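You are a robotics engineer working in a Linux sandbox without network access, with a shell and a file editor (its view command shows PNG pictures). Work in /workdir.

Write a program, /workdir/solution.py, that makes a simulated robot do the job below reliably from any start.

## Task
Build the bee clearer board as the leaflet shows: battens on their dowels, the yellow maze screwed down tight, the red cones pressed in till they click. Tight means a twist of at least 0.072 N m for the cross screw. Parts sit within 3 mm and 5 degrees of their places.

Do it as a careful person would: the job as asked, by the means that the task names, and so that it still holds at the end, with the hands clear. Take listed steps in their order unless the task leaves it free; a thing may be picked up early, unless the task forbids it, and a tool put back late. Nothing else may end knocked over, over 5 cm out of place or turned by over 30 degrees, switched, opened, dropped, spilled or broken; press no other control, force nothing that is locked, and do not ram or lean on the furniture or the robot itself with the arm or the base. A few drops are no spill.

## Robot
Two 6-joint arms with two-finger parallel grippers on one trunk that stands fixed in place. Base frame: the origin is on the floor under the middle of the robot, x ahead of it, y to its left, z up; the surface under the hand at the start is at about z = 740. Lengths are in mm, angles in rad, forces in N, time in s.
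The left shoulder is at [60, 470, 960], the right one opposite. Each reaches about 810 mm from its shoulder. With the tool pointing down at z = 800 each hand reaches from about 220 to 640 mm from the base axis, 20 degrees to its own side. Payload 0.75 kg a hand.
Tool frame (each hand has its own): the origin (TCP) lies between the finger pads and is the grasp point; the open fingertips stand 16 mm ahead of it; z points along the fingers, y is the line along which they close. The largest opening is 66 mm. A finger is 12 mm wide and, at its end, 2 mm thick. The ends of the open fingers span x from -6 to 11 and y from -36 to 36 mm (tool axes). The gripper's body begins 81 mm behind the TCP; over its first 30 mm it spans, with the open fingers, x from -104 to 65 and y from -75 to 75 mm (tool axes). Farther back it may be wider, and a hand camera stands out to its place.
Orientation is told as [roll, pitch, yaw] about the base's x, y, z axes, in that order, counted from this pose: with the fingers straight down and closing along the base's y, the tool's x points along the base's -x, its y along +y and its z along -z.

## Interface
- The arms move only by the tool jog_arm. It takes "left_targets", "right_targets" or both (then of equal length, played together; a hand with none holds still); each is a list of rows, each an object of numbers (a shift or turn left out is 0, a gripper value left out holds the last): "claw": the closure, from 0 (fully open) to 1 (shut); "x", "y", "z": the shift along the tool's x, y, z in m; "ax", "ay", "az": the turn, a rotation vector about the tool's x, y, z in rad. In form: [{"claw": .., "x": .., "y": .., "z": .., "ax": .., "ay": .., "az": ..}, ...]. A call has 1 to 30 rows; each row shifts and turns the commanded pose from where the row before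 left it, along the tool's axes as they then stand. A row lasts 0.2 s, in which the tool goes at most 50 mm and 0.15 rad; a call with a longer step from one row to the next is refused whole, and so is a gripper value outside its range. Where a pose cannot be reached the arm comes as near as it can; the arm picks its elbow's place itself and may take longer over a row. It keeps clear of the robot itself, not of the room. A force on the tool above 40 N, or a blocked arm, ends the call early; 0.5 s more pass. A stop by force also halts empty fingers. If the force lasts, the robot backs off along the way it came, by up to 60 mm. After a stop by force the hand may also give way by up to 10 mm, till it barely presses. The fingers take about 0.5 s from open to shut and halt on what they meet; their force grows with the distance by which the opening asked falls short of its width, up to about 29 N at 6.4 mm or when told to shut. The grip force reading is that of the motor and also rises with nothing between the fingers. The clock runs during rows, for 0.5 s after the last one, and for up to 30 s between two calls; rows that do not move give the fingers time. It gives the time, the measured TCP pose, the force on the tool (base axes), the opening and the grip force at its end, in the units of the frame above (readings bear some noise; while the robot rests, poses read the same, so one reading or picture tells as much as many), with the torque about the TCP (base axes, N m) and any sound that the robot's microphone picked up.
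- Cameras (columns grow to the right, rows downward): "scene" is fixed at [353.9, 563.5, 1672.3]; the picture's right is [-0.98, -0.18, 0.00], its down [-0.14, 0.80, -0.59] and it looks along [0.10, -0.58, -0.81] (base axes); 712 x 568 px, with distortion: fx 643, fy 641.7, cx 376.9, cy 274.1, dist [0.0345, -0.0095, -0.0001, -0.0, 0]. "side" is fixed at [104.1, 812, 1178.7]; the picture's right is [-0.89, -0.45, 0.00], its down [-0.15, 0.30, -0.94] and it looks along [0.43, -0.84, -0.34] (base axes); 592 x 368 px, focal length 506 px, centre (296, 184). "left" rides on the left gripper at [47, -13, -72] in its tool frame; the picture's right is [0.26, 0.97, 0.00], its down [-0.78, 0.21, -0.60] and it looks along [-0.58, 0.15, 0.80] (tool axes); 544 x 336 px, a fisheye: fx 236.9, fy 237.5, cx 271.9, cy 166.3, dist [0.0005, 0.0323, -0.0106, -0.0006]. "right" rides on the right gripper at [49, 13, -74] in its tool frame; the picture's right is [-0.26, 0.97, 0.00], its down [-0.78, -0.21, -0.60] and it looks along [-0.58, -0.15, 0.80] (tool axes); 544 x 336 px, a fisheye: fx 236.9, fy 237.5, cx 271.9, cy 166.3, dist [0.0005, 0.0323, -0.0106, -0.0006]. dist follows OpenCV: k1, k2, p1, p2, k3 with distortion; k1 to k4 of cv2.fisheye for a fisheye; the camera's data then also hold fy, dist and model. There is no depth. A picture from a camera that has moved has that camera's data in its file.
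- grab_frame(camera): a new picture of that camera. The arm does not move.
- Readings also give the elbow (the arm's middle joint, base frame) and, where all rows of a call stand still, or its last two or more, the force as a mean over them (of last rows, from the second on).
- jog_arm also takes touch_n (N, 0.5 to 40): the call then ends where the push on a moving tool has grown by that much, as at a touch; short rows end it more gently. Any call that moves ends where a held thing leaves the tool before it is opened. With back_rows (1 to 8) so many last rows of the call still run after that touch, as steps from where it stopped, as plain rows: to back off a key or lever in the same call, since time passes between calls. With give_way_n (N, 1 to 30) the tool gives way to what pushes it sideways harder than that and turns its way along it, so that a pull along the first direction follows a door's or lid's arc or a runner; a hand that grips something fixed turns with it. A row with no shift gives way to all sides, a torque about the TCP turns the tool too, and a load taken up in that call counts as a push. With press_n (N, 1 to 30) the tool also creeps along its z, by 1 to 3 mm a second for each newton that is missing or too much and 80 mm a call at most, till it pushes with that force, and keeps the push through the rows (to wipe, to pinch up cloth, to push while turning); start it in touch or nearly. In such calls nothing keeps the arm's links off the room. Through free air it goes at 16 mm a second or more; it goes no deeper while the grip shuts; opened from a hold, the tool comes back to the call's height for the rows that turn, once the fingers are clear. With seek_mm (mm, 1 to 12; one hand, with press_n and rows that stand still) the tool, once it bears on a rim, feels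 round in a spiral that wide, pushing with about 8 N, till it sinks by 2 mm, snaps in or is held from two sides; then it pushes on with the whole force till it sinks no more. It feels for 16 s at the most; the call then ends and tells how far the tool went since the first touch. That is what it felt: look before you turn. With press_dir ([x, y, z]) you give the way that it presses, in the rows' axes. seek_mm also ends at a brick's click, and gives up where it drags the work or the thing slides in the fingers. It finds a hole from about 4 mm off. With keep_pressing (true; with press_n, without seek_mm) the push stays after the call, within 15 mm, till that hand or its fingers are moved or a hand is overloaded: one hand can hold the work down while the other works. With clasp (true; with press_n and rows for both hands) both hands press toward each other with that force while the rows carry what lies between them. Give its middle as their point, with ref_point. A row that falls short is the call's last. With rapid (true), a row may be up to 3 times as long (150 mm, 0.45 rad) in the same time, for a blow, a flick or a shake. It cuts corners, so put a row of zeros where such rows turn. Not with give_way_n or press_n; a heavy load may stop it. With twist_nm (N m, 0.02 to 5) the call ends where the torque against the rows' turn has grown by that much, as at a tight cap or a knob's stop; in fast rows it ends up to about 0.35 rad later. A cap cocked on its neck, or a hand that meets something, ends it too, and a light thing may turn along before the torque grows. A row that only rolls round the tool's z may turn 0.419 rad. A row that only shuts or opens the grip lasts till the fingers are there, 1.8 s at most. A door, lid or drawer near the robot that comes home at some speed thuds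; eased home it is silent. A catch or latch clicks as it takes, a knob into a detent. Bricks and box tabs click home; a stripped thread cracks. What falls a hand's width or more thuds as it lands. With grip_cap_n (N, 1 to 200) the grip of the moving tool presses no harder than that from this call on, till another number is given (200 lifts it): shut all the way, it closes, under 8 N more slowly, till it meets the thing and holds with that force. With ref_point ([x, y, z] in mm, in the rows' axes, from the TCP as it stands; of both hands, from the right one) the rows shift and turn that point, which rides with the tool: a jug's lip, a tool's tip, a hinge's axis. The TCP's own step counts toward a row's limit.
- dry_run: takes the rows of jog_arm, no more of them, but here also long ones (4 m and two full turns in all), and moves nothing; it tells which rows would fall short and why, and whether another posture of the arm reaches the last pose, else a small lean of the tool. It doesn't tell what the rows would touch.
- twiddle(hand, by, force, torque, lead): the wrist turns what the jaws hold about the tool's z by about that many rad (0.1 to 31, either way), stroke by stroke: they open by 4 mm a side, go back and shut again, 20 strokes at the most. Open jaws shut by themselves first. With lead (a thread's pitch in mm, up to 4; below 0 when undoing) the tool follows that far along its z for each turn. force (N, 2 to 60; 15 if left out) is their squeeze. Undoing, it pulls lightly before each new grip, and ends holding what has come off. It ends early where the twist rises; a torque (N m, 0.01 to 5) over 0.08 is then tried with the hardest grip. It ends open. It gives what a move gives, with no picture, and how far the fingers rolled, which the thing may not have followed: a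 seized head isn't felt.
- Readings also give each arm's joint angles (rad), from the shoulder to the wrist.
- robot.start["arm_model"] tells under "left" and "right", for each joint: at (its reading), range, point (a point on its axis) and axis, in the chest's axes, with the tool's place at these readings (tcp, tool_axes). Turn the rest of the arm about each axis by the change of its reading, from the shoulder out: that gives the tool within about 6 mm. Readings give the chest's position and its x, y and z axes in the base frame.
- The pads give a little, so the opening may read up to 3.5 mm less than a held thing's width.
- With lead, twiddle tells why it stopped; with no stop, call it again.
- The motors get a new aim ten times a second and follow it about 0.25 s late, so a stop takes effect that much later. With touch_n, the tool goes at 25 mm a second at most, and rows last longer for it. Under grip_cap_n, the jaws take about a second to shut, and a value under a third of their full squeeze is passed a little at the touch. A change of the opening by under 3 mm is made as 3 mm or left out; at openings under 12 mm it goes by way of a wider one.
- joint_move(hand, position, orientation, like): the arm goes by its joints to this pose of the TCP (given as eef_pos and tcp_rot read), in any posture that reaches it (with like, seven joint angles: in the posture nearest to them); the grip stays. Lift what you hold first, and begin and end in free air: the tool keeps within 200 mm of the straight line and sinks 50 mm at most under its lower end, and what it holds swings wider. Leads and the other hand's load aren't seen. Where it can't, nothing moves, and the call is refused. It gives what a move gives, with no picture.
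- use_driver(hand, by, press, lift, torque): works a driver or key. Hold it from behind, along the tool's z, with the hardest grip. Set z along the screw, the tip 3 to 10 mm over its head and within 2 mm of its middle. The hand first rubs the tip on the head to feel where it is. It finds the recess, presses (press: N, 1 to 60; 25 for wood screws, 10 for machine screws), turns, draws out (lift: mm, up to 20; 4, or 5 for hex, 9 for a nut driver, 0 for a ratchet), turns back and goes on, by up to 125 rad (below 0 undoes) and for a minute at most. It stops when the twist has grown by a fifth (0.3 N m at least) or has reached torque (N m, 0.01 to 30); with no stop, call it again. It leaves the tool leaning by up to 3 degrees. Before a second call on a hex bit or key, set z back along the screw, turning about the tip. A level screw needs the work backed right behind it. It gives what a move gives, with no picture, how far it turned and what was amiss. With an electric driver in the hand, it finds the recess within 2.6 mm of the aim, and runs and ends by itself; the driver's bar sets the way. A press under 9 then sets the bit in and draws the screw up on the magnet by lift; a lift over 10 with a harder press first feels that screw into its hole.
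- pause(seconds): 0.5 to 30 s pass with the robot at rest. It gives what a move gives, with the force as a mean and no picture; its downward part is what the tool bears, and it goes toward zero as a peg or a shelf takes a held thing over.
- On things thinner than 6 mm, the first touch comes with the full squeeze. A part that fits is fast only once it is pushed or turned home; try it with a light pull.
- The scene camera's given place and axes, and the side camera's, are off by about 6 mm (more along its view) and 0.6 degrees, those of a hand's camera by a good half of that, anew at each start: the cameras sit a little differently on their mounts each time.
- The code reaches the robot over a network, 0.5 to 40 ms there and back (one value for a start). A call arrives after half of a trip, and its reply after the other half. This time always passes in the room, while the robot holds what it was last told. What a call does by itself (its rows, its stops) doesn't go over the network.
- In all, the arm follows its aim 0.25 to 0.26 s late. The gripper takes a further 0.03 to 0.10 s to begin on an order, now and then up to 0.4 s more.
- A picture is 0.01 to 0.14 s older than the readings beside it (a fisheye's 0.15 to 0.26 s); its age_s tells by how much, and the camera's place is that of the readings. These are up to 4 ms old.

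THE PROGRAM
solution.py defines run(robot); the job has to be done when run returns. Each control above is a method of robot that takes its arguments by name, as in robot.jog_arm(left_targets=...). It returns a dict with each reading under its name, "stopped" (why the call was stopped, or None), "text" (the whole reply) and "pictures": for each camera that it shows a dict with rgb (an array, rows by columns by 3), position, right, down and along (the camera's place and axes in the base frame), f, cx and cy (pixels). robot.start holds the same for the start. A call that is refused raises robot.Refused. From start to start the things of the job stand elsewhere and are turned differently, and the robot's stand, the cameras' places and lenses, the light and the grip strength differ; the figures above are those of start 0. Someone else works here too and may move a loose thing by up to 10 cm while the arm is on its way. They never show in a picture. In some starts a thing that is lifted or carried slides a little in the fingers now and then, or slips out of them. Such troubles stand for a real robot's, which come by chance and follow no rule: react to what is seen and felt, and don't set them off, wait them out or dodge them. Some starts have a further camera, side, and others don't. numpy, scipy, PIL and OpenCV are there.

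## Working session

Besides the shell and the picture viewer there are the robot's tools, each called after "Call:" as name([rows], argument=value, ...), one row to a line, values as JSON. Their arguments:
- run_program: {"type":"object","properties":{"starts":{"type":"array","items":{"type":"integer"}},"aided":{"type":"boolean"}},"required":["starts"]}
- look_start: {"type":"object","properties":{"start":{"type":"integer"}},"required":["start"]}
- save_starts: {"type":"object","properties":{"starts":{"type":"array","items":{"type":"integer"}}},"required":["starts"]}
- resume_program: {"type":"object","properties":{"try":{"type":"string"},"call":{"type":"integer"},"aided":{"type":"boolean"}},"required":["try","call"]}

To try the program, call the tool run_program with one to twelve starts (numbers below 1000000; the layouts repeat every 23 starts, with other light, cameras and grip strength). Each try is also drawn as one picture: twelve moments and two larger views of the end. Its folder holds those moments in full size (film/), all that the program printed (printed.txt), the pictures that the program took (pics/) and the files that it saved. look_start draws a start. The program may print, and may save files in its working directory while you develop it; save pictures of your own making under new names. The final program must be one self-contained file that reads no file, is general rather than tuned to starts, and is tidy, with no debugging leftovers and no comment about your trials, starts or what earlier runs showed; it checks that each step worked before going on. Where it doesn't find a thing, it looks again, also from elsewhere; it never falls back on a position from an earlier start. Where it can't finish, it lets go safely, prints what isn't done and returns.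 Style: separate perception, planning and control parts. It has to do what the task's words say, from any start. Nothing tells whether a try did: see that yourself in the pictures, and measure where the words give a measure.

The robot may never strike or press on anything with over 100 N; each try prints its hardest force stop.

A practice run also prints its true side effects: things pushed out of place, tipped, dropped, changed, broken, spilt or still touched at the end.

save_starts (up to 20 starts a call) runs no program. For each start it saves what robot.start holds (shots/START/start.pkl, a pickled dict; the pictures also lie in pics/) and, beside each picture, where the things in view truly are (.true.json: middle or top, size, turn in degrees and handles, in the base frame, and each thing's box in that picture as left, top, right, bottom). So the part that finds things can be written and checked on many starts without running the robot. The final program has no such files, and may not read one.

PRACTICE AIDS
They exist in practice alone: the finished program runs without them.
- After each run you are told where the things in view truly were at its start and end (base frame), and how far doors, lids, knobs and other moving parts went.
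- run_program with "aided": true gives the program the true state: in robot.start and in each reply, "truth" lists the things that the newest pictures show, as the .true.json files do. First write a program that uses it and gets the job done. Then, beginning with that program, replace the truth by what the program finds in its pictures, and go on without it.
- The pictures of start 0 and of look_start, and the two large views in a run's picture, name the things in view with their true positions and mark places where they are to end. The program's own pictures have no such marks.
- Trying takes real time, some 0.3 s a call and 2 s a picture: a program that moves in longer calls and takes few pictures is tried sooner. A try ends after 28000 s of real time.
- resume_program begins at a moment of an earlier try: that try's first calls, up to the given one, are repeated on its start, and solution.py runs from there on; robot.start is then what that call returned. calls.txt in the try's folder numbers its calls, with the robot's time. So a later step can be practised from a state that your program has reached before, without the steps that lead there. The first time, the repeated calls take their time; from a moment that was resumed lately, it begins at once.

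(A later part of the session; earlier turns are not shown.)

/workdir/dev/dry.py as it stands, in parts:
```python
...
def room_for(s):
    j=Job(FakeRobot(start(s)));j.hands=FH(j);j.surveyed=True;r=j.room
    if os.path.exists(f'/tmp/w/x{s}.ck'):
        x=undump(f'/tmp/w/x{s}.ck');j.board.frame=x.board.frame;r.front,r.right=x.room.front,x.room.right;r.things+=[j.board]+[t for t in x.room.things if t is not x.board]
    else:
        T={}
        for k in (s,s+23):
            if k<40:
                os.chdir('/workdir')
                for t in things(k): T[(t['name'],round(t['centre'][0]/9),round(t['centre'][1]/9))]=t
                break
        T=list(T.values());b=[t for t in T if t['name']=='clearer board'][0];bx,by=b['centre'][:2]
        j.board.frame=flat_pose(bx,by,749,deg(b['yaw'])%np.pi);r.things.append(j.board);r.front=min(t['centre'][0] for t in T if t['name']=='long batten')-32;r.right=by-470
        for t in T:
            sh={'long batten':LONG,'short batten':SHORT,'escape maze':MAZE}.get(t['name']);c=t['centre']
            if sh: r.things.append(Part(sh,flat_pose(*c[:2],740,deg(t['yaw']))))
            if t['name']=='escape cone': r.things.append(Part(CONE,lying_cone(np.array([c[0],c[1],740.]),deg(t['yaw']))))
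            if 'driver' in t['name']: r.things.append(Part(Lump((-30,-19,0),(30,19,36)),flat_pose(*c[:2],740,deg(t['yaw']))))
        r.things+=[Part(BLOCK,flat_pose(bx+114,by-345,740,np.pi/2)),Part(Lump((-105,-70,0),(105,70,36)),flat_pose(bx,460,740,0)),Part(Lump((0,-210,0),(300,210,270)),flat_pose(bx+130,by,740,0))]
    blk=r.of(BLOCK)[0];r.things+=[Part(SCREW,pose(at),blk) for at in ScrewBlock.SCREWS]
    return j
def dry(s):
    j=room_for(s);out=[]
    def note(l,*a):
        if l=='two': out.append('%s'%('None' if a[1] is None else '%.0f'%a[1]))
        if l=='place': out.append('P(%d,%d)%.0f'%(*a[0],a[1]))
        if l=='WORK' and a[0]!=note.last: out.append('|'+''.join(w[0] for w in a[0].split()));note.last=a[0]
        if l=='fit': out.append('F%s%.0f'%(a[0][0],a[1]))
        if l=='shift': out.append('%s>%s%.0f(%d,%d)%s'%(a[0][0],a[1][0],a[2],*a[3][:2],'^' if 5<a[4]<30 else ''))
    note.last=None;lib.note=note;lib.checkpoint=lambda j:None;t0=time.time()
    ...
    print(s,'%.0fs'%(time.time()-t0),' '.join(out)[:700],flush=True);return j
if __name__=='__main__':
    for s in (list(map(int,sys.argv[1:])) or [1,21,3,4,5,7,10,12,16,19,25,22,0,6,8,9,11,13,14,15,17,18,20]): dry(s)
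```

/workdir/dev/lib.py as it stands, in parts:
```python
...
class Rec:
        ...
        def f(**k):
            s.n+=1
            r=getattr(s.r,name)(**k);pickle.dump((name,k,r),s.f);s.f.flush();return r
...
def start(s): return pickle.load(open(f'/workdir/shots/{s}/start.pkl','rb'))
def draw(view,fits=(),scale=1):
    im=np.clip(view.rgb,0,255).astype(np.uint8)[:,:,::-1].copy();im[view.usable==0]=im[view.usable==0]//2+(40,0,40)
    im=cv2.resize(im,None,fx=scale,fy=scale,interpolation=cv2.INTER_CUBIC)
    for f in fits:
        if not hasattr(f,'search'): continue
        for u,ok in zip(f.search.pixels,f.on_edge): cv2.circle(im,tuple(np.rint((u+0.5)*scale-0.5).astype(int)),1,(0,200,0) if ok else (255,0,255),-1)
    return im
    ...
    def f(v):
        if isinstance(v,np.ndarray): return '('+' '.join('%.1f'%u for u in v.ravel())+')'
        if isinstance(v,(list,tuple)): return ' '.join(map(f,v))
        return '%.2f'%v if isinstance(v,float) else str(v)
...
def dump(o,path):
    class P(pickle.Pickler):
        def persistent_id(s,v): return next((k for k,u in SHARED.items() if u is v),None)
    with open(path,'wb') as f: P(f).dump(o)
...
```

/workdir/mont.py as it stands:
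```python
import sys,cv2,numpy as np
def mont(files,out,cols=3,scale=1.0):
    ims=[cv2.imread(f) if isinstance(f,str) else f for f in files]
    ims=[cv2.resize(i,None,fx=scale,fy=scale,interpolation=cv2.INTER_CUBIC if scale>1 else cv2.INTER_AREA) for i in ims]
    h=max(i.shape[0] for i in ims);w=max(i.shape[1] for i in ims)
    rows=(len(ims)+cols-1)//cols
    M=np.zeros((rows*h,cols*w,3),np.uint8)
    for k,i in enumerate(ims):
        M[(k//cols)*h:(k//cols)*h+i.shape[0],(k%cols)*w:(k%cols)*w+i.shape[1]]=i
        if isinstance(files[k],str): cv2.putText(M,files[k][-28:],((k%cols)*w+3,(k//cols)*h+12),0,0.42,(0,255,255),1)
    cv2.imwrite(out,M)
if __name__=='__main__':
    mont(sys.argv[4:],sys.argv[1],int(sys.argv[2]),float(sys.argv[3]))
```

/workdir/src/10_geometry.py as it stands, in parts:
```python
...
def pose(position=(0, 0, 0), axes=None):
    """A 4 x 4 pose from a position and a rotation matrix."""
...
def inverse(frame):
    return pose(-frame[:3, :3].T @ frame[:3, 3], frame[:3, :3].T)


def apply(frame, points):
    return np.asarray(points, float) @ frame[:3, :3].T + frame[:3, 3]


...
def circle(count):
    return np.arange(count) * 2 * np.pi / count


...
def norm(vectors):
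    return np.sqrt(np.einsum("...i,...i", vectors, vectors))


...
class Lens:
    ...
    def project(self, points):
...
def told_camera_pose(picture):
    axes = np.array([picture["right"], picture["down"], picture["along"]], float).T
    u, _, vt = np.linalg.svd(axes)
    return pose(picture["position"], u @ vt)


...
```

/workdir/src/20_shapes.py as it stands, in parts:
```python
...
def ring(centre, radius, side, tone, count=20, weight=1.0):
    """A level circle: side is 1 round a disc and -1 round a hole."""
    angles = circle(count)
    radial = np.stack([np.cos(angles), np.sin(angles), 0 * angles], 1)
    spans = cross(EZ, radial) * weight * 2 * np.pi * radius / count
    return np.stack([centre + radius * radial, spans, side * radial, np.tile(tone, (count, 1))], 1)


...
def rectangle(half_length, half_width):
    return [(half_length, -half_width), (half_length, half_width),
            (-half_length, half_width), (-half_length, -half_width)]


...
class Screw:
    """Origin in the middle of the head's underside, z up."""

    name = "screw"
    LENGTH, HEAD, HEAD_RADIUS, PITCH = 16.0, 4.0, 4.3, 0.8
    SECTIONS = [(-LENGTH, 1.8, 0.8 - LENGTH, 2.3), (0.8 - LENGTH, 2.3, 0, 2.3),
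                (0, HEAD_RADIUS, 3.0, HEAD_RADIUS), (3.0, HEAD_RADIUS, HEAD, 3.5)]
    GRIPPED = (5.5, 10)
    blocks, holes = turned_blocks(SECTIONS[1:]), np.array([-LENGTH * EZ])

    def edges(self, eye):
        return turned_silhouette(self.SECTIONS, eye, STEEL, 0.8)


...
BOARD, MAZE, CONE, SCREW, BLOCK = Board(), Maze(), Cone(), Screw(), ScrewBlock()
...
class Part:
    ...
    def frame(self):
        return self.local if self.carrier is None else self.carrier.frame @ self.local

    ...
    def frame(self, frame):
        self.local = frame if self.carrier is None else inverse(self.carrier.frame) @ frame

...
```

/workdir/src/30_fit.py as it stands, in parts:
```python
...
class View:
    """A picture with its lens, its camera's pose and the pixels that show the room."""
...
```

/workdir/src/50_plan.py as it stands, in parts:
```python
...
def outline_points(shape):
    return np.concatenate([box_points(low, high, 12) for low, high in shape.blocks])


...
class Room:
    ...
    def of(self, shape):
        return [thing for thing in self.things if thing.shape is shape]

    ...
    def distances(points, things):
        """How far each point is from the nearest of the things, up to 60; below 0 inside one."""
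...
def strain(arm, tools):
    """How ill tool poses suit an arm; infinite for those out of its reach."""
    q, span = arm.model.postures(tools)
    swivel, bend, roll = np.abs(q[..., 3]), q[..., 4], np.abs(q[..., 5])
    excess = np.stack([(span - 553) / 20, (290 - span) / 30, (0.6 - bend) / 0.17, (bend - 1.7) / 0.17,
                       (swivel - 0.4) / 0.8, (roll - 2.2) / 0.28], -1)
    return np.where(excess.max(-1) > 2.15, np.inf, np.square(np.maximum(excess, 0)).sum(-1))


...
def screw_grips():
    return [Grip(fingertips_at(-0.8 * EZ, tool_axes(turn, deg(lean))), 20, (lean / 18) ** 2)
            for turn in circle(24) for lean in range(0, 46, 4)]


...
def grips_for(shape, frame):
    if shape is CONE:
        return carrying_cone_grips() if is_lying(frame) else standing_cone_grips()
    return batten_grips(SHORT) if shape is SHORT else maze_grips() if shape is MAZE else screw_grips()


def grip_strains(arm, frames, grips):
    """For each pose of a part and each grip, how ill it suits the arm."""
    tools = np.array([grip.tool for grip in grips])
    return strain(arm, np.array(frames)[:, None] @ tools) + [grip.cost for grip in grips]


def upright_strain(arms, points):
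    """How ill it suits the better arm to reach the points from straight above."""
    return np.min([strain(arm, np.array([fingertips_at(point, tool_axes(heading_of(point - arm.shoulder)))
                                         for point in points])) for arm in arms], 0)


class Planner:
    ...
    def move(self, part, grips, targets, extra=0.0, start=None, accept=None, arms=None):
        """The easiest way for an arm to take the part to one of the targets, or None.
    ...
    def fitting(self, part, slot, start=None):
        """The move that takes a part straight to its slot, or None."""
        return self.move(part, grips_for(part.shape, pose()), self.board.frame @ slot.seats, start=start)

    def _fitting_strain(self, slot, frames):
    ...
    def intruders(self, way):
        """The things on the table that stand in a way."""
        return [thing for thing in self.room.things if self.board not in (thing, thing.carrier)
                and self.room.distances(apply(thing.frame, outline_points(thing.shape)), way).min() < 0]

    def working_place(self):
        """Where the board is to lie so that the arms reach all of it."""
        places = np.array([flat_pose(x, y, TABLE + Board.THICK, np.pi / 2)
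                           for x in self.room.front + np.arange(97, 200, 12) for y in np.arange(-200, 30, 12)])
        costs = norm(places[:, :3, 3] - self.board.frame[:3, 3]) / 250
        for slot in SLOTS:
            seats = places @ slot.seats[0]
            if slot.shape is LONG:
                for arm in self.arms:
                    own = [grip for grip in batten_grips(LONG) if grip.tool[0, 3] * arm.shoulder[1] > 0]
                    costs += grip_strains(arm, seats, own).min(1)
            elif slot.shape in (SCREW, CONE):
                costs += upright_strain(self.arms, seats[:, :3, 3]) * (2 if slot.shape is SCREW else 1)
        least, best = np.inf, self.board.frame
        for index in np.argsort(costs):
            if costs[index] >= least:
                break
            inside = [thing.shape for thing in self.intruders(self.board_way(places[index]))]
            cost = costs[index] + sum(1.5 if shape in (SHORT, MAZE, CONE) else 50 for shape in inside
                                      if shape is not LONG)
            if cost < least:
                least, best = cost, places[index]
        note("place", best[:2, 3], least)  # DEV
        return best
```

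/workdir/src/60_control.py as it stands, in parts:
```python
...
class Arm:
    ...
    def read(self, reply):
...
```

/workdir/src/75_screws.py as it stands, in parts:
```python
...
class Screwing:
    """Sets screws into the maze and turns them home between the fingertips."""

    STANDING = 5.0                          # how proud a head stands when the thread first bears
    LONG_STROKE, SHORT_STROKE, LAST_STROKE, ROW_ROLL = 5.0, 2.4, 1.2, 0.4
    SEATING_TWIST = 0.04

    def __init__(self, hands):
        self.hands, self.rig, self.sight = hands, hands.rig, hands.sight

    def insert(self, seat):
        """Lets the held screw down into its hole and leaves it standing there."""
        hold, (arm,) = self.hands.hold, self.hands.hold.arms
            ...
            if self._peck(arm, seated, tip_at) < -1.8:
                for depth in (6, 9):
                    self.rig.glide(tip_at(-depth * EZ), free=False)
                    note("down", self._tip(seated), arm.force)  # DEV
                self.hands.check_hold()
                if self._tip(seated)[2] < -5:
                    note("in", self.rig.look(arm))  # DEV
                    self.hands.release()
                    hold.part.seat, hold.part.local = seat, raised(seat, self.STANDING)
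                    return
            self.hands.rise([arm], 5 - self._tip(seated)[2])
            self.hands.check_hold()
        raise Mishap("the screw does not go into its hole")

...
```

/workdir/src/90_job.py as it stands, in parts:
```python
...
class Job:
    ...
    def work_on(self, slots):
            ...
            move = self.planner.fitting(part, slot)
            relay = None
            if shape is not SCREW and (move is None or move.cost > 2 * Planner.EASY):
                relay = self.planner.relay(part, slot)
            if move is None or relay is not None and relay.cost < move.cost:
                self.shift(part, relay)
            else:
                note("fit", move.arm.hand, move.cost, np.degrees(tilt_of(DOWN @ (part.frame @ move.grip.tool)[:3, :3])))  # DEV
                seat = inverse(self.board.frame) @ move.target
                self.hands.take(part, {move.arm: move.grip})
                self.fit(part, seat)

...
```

```bash
cd /workdir; python - <<'E'
s=open('src/50_plan.py').read()
s=s.replace('''    excess = np.stack([(span - 553) / 20, (290 - span) / 30, (0.6 - bend) / 0.17, (bend - 1.7) / 0.17,
                       (swivel - 0.4) / 0.8, (roll - 2.2) / 0.28], -1)''','''    excess = np.stack([(span - 553) / 20, (290 - span) / 30, (q[..., 1] - 1.07) / 0.05, (0.6 - bend) / 0.17,
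                       (bend - 1.7) / 0.17, (swivel - 0.4) / 0.8, (roll - 2.2) / 0.28], -1)''')
s=s.replace('''        return [thing for thing in self.room.things if self.board not in (thing, thing.carrier)
                and self.room.distances(apply(thing.frame, outline_points(thing.shape)), way).min() < 0]
''','''        def intrudes(thing):
            points = apply(thing.frame, outline_points(thing.shape))
            return self.room.distances(points, way).min() < min(self.room.distances(points, way[:1]).min() - 2, 0)

        return [thing for thing in self.room.things if self.board not in (thing, thing.carrier) and intrudes(thing)]
''')
s=s.replace('''            elif slot.shape in (SCREW, CONE):
                costs += upright_strain(self.arms, seats[:, :3, 3]) * (2 if slot.shape is SCREW else 1)
''','''            elif slot.shape in (SCREW, CONE):
                costs += upright_strain(self.arms, seats[:, :3, 3]) * (2 if slot.shape is SCREW else 1)
            if slot.shape is SCREW:
                costs += grip_strains(fetcher, seats, screw_grips()).min(1)
''').replace('''        costs = norm(places[:, :3, 3] - self.board.frame[:3, 3]) / 250
''','''        costs = norm(places[:, :3, 3] - self.board.frame[:3, 3]) / 250
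        screws = [screw.frame[:3, 3] for screw in self.room.of(SCREW)]
        fetcher = min(self.arms, key=lambda arm: sum(norm(screw - arm.shoulder) for screw in screws))
''')
s=s.replace('''        return self.move(part, grips_for(part.shape, pose()), self.board.frame @ slot.seats, start=start)
''','''        targets = self.board.frame @ slot.seats @ pose(Screw.STANDING * EZ * (part.shape is SCREW))
        return self.move(part, grips_for(part.shape, pose()), targets, start=start)
''')
open('src/50_plan.py','w').write(s)
s=open('src/20_shapes.py').read()
s=s.replace("    LENGTH, HEAD, HEAD_RADIUS, PITCH = 16.0, 4.0, 4.3, 0.8\n","    LENGTH, HEAD, HEAD_RADIUS, PITCH = 16.0, 4.0, 4.3, 0.8\n    STANDING = 5.0                          # how proud its head stands when the thread first bears\n")
open('src/20_shapes.py','w').write(s)
s=open('src/75_screws.py').read()
s=s.replace("    STANDING = 5.0                          # how proud a head stands when the thread first bears\n","").replace("self.STANDING","Screw.STANDING")
open('src/75_screws.py','w').write(s)
s=open('src/90_job.py').read()
s=s.replace("                seat = inverse(self.board.frame) @ move.target\n","                seat = min(slot.seats, key=lambda seat: np.abs(self.board.frame @ seat - move.target).sum())\n")
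open('src/90_job.py','w').write(s)
E
(python dev/dry.py 1 21 3 4 5 7 10 12 16 19 25 22 > /tmp/w/d1.txt 2>&1 &  python dev/dry.py 0 6 8 9 11 13 14 15 17 18 20 > /tmp/w/d2.txt 2>&1; wait); sleep 20; cat /tmp/w/d1.txt /tmp/w/d2.txt | sed -E 's/\([0-9]+,-?[0-9]+\)(\^| )/\1/g'
```

```text
1 11s |nlb 0 0 P(396,-116)5 s>l0 P(396,-116)3 c>l2 P(396,-116)2 None !! a long batten or its place is out of reach
21 14s |nlb 1 0 P(447,-8)4 10 0 P(447,-8)4 1 0 |flb 0 0 |lsb Fl0 |rsb s>l3 Fr0 |m Fr1 |rs Fr3 |ls Fr3 |c1 c>l1 |c2 c>l6^ Fl0 |c1 c>l3^ Fl0 |c3 c>r1 c>r4^ Fr0 |c4 c>r6^ Fr0
3 16s |nlb 0 0 P(393,-104)1 3 1 P(393,-104)1 0 1 |flb 0 0 |lsb Fl0 |rsb s>l3 Fr1 |m Fr0 |rs Fr1 |ls Fr1 |c2 c>l1 c>l1^ Fl0 |c3 c>r2 c>r6^ |c4 Fr0 |c1 c>l1 c>l3^ Fl0 |c3 c>r11 c>r1^ Fr0
4 17s |nlb 0 0 P(393,-104)1 8 0 P(393,-104)1 1 1 |flb 0 0 |lsb Fl0 |rsb s>l4 Fr1 |m Fr1 |rs Fr1 |ls Fr1 |c3 c>r1 c>r4^ |c4 Fr0 |c3 c>r2 c>r3^ Fr0 |c2 c>l1 c>l1^ Fl0 |c1 c>l2^ Fl0
5 2s |nlb 0 0 P(381,-128)2 1 None !! a long batten or its place is out of reach
7 11s |nlb 1 0 P(396,-116)2 9 1 P(396,-116)2 1 1 |flb 0 0 |lsb Fl1 |rsb s>l3 Fr1 |m Fr0 |rs Fr1 |ls Fr1 |c3 !! the cone cannot be taken where it lies
10 9s |nlb 0 0 P(393,-116)3 c>l2 P(393,-116)2 0 3 P(393,-116)2 0 1 |flb 0 0 |lsb Fl0 |rsb s>l3 Fr1 |m !! the maze cannot be taken where it lies
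12 6s |nlb 0 0 P(393,-104)3 s>l0 P(393,-104)1 2 0 P(393,-104)1 0 1 |flb 0 0 |lsb Fl0 |rsb s>l4 Fr1 |m Fr0 |rs !! the screw cannot be taken where it lies
16 1s |nlb 1 0 P(393,-116)2 2 None !! a long batten or its place is out of reach
19 10s |nlb 0 2 P(393,-104)1 2 0 P(393,-104)1 0 1 |flb 0 0 |lsb Fl1 |rsb s>l5 Fr1 |m Fr0 |rs Fr2 |ls Fr1 |c1 c>l1 c>l3^ |c2 Fl0 |c1 c>l4^ |c3 c>r3 |c4 c>r1^ Fr0 |c1 Fl0 |c3 c>r27 c>r1^ Fr0
25 2s |nlb 1 0 P(444,-8)7 s>l1 P(444,-8)5 c>l2^ P(444,-8)4 None !! a long batten or its place is out of reach
22 9s |nlb 0 0 P(396,-104)1 1 0 P(396,-104)1 0 1 |flb 0 0 |lsb Fl1 |rsb s>l4 Fr0 |m Fr0 |rs Fr2 |ls Fr1 |c2 c>l1 c>l1^ Fl0 |c1 c>l6^ Fl0 |c3 c>r2 c>r3^ |c4 Fr0 |c3 c>r25 c>r1^ Fr0
0 17s |nlb 0 0 P(412,-104)2 1 0 P(412,-104)2 0 0 |flb 0 0 |lsb Fl0 |rsb s>l3 Fr0 |m Fr0 |rs Fr1 |ls Fr1 |c1 c>l1 c>l5^ |c3 c>r1 c>r4^ |c4 Fr0 |c2 Fl0 |c1 c>l1 c>l6^ Fl0 |c3 c>r2 c>r4^ Fr0
6 5s |nlb 1 0 P(402,-116)3 s>l1 P(402,-116)2 None !! a long batten or its place is out of reach
8 12s |nlb 0 0 P(460,-8)8 s>l2 P(460,-8)6 0 0 P(460,-8)6 0 0 |flb 0 0 |lsb Fl3 |rsb s>l4 Fr0 |m Fr2 |rs Fr3 |ls Fr3 |c2 !! the cone cannot be taken where it lies
9 5s |nlb 0 1 P(380,-128)4 s>l1 P(380,-128)2 None !! a long batten or its place is out of reach
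11 17s |nlb 0 0 P(423,-104)5 s>l3 P(423,-104)4 1 0 P(423,-104)4 0 0 |flb 0 0 |lsb Fl0 |rsb s>l3 Fr0 |m Fr0 |rs Fr1 |ls Fr1 |c3 c>r1 c>r4^ |c2 c>l1 c>l1^ Fl0 |c4 Fr0 |c3 c>r2 c>r1^ Fr0 |c1 c>l1 c>l3^ Fl0
13 12s |nlb 0 0 P(430,-8)6 s>l1 P(430,-8)5 s>l2 P(430,-8)3 1 0 P(430,-8)3 0 0 |flb 0 0 |lsb Fl0 |rsb s>l3 Fr0 |m Fr1 |rs Fr1 |ls Fr2 |c2 !! the cone cannot be taken where it lies
14 11s |nlb 0 0 P(398,-104)1 0 1 P(398,-104)1 0 1 |flb 0 0 |lsb Fl0 |rsb s>l4 Fr0 |m Fr0 |rs Fr1 |ls Fr1 |c1 c>l2 c>l2^ Fl0 |c3 c>r1 c>r5^ Fr0 |c2 c>l1 c>l3^ Fl0 |c4 c>r2 c>r2^ Fr0
15 11s |nlb 0 0 P(456,-8)7 s>l1 P(456,-8)6 7 0 P(456,-8)6 1 0 |flb 0 0 |lsb Fl0 |rsb s>l2 Fr0 |m Fr1 |rs Fr5 |ls Fr5 |c1 c>l1 c>l3^ Fl0 |c2 c>l1 c>l4^ Fl0 |c3 c>r3^ |c4 Fr0 |c3 c>r4 c>r1^ Fr0
17 6s |nlb 0 0 P(469,-8)11 s>l1 P(469,-8)9 3 0 P(469,-8)9 0 0 |flb 0 0 |lsb Fl0 |rsb s>l2 Fr0 |m Fr2 |rs Fr3 |ls Fr3 |c2 !! the cone cannot be taken where it lies
18 12s |nlb 0 0 P(458,-8)7 s>l1 P(458,-8)6 1 0 P(458,-8)6 0 0 |flb 0 0 |lsb Fl0 |rsb s>l3 Fr0 |m Fr1 |rs Fr2 |ls Fr3 |c1 !! the cone cannot be taken where it lies
20 11s |nlb 0 0 P(456,-8)9 s>l0 P(456,-8)7 c>l3^ P(456,-8)6 8 0 P(456,-8)6 1 0 |flb 0 0 |lsb Fl0 |rsb s>l3 Fr0 |m Fr2 |rs Fr5 |ls Fr5 |c1 Fl0 |c3 c>r1 c>r3^ Fr0 |c2 c>l2^ Fl0 |c4 c>r3 c>r1^ Fr0
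```

```bash
cd /workdir; cat >> dev/dry.py <<'E'
def top(room,sc=0.36):
    im=np.full((int(700*sc),int(1300*sc),3),255,np.uint8);P=lambda p:np.rint(np.c_[(600-p[:,1]),(860-p[:,0])]*sc).astype(np.int32)
    for t in room.things:
        if t.shape is CONE: pts=np.concatenate([ring(z*EZ,r,1,RED)[:,0] for z,r in ((-6,12.4),(0,18),(46,4.7))])
        else: pts=outline_points(t.shape)
        cv2.polylines(im,[cv2.convexHull(P(apply(t.frame,pts)))],True,(0,0,255) if t.shape is CONE else (255,0,255) if isinstance(t.shape,Lump) else (0,110,0))
    cv2.polylines(im,[P(np.array([[860,room.right],[room.front,room.right],[room.front,600]]))],False,(255,155,0));cv2.rectangle(im,(0,0),(im.shape[1]-1,im.shape[0]-1),0)
    return im
E
python - <<'E'
s=open('/workdir/dev/dry.py').read()
a=s.index("if __name__");b=s.index("def top(")
s=s[:a]+s[b:]+'''if __name__=='__main__':
    ims=[]
    for s in (list(map(int,sys.argv[1:])) or [1,21,3,4,5,7,10,12,16,19,25,22,0,6,8,9,11,13,14,15,17,18,20]):
        j=dry(s);dump(j,f'/tmp/w/j{s}.ck');im=top(j.room);cv2.putText(im,str(s),(5,20),0,0.7,0,2);ims.append(im)
    mont(ims,'/workdir/v/a.png',3)
'''
s=s.replace("return j\ndef top","j.rig.robot=None;return j\ndef top").replace("""out.append('%s>%s%.0f(%d,%d)%s'%(a[0][0],a[1][0],a[2],*a[3][:2],""","""out.append('%s>%s%.0f%s'%(a[0][0],a[1][0],a[2],""")
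open('/workdir/dev/dry.py','w').write(s)
E
python dev/dry.py 1 5 16 25 6 9 7 8 13 17 18 12 >/dev/null; python - <<'E'
import sys;sys.path.insert(0,'/workdir/dev')
from lib import *
ims=[]
for s in (5,1,13):
  for cam in ('scene',):
    p=start(s)['pictures'][cam];v=View(p,told_camera_pose(p));im=draw(v,[],1)
    for z,c in ((840,(0,255,0)),(740,(255,0,255))):
        u=v.project(np.array([[205,y,z] for y in range(-700,701,20)],float))
        for k in u: cv2.circle(im,tuple(np.rint(k).astype(int)),1,c,-1)
    ims.append(im)
mont(ims,'/workdir/v/b.png',3,0.8)
E
```

```text
(no output)
```

View /workdir/v/a.png

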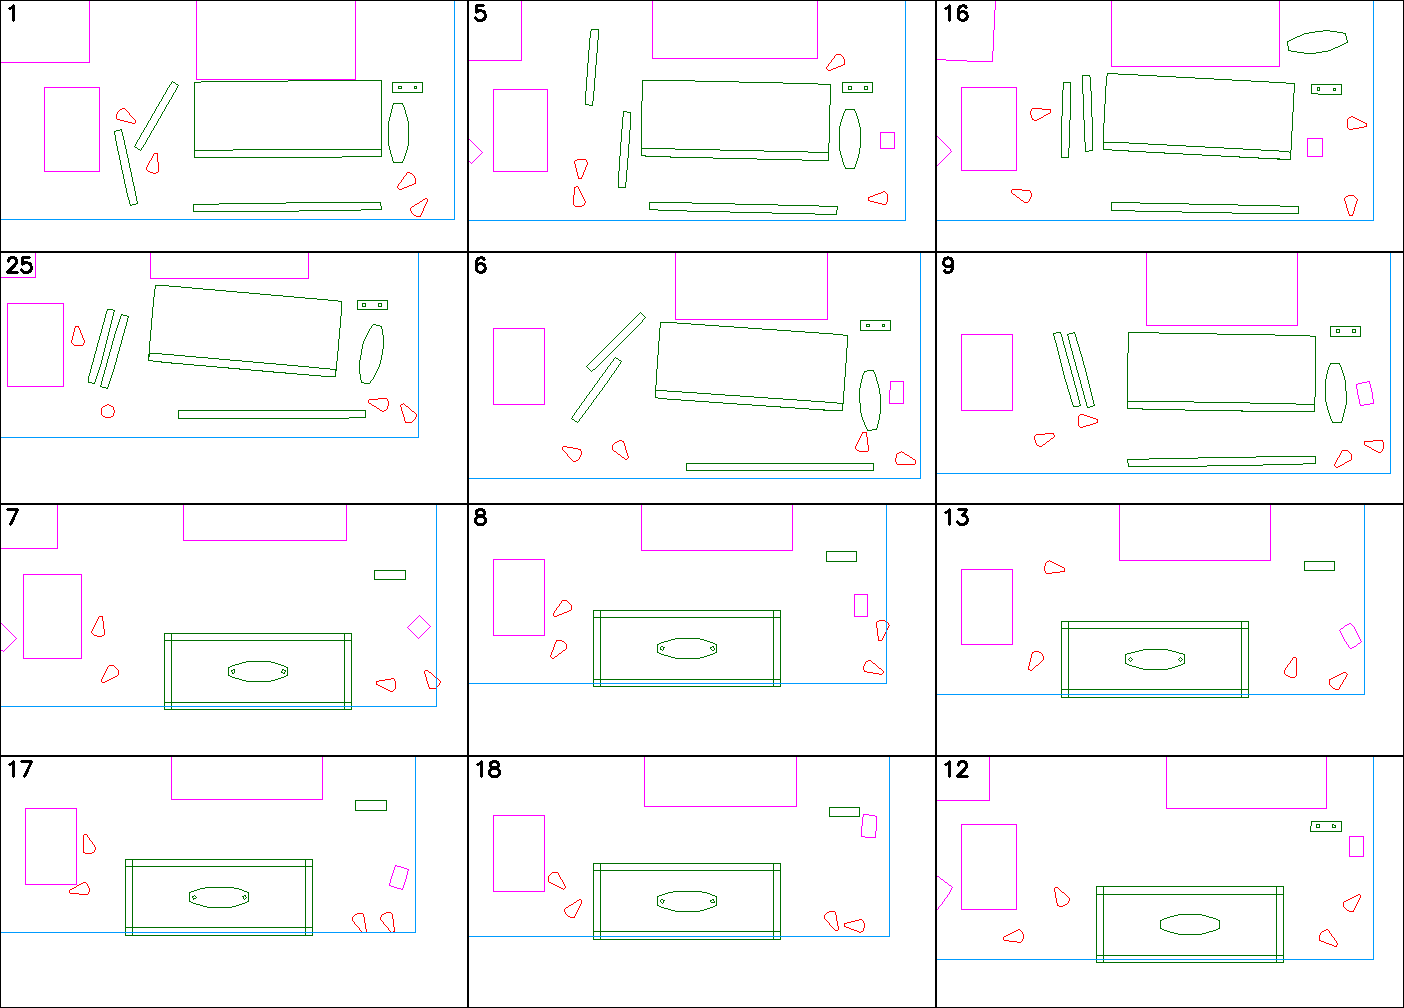

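View /workdir/v/b.png

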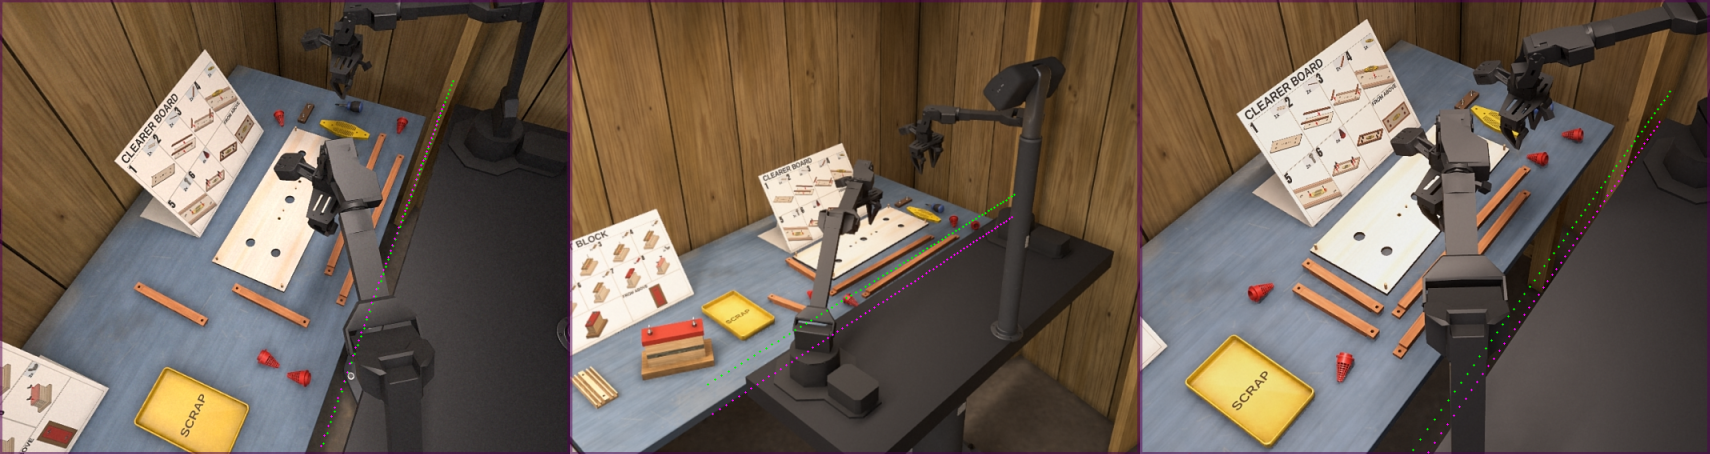

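```bash
cd /workdir && wc -l src/*.py dev/*.py
```

```text
    19 src/00_head.py
   210 src/10_geometry.py
   352 src/20_shapes.py
   183 src/30_fit.py
   121 src/35_calib.py
   175 src/40_find.py
   408 src/50_plan.py
   228 src/60_control.py
   108 src/65_sight.py
   272 src/70_hands.py
   129 src/75_screws.py
   119 src/80_survey.py
   186 src/90_job.py
    72 dev/dry.py
    38 dev/ex.py
    37 dev/f1.py
     9 dev/f2.py
     9 dev/f3.py
    19 dev/j1.py
    12 dev/k1.py
    56 dev/lib.py
     8 dev/o1.py
    27 dev/s1.py
    38 dev/s2.py
    11 dev/s3.py
    12 dev/s4.py
    15 dev/s5.py
    26 dev/simple.py
    10 dev/t1.py
    20 dev/t10.py
    57 dev/t11.py
    15 dev/t12.py
    18 dev/t13.py
    25 dev/t14.py
    22 dev/t2.py
    10 dev/t20.py
    15 dev/t3.py
    15 dev/t4.py
    34 dev/t5.py
    41 dev/t6.py
    17 dev/t7.py
    32 dev/t8.py
     4 dev/t9.py
    93 dev/track0.py
    20 dev/util.py
  3347 total
```

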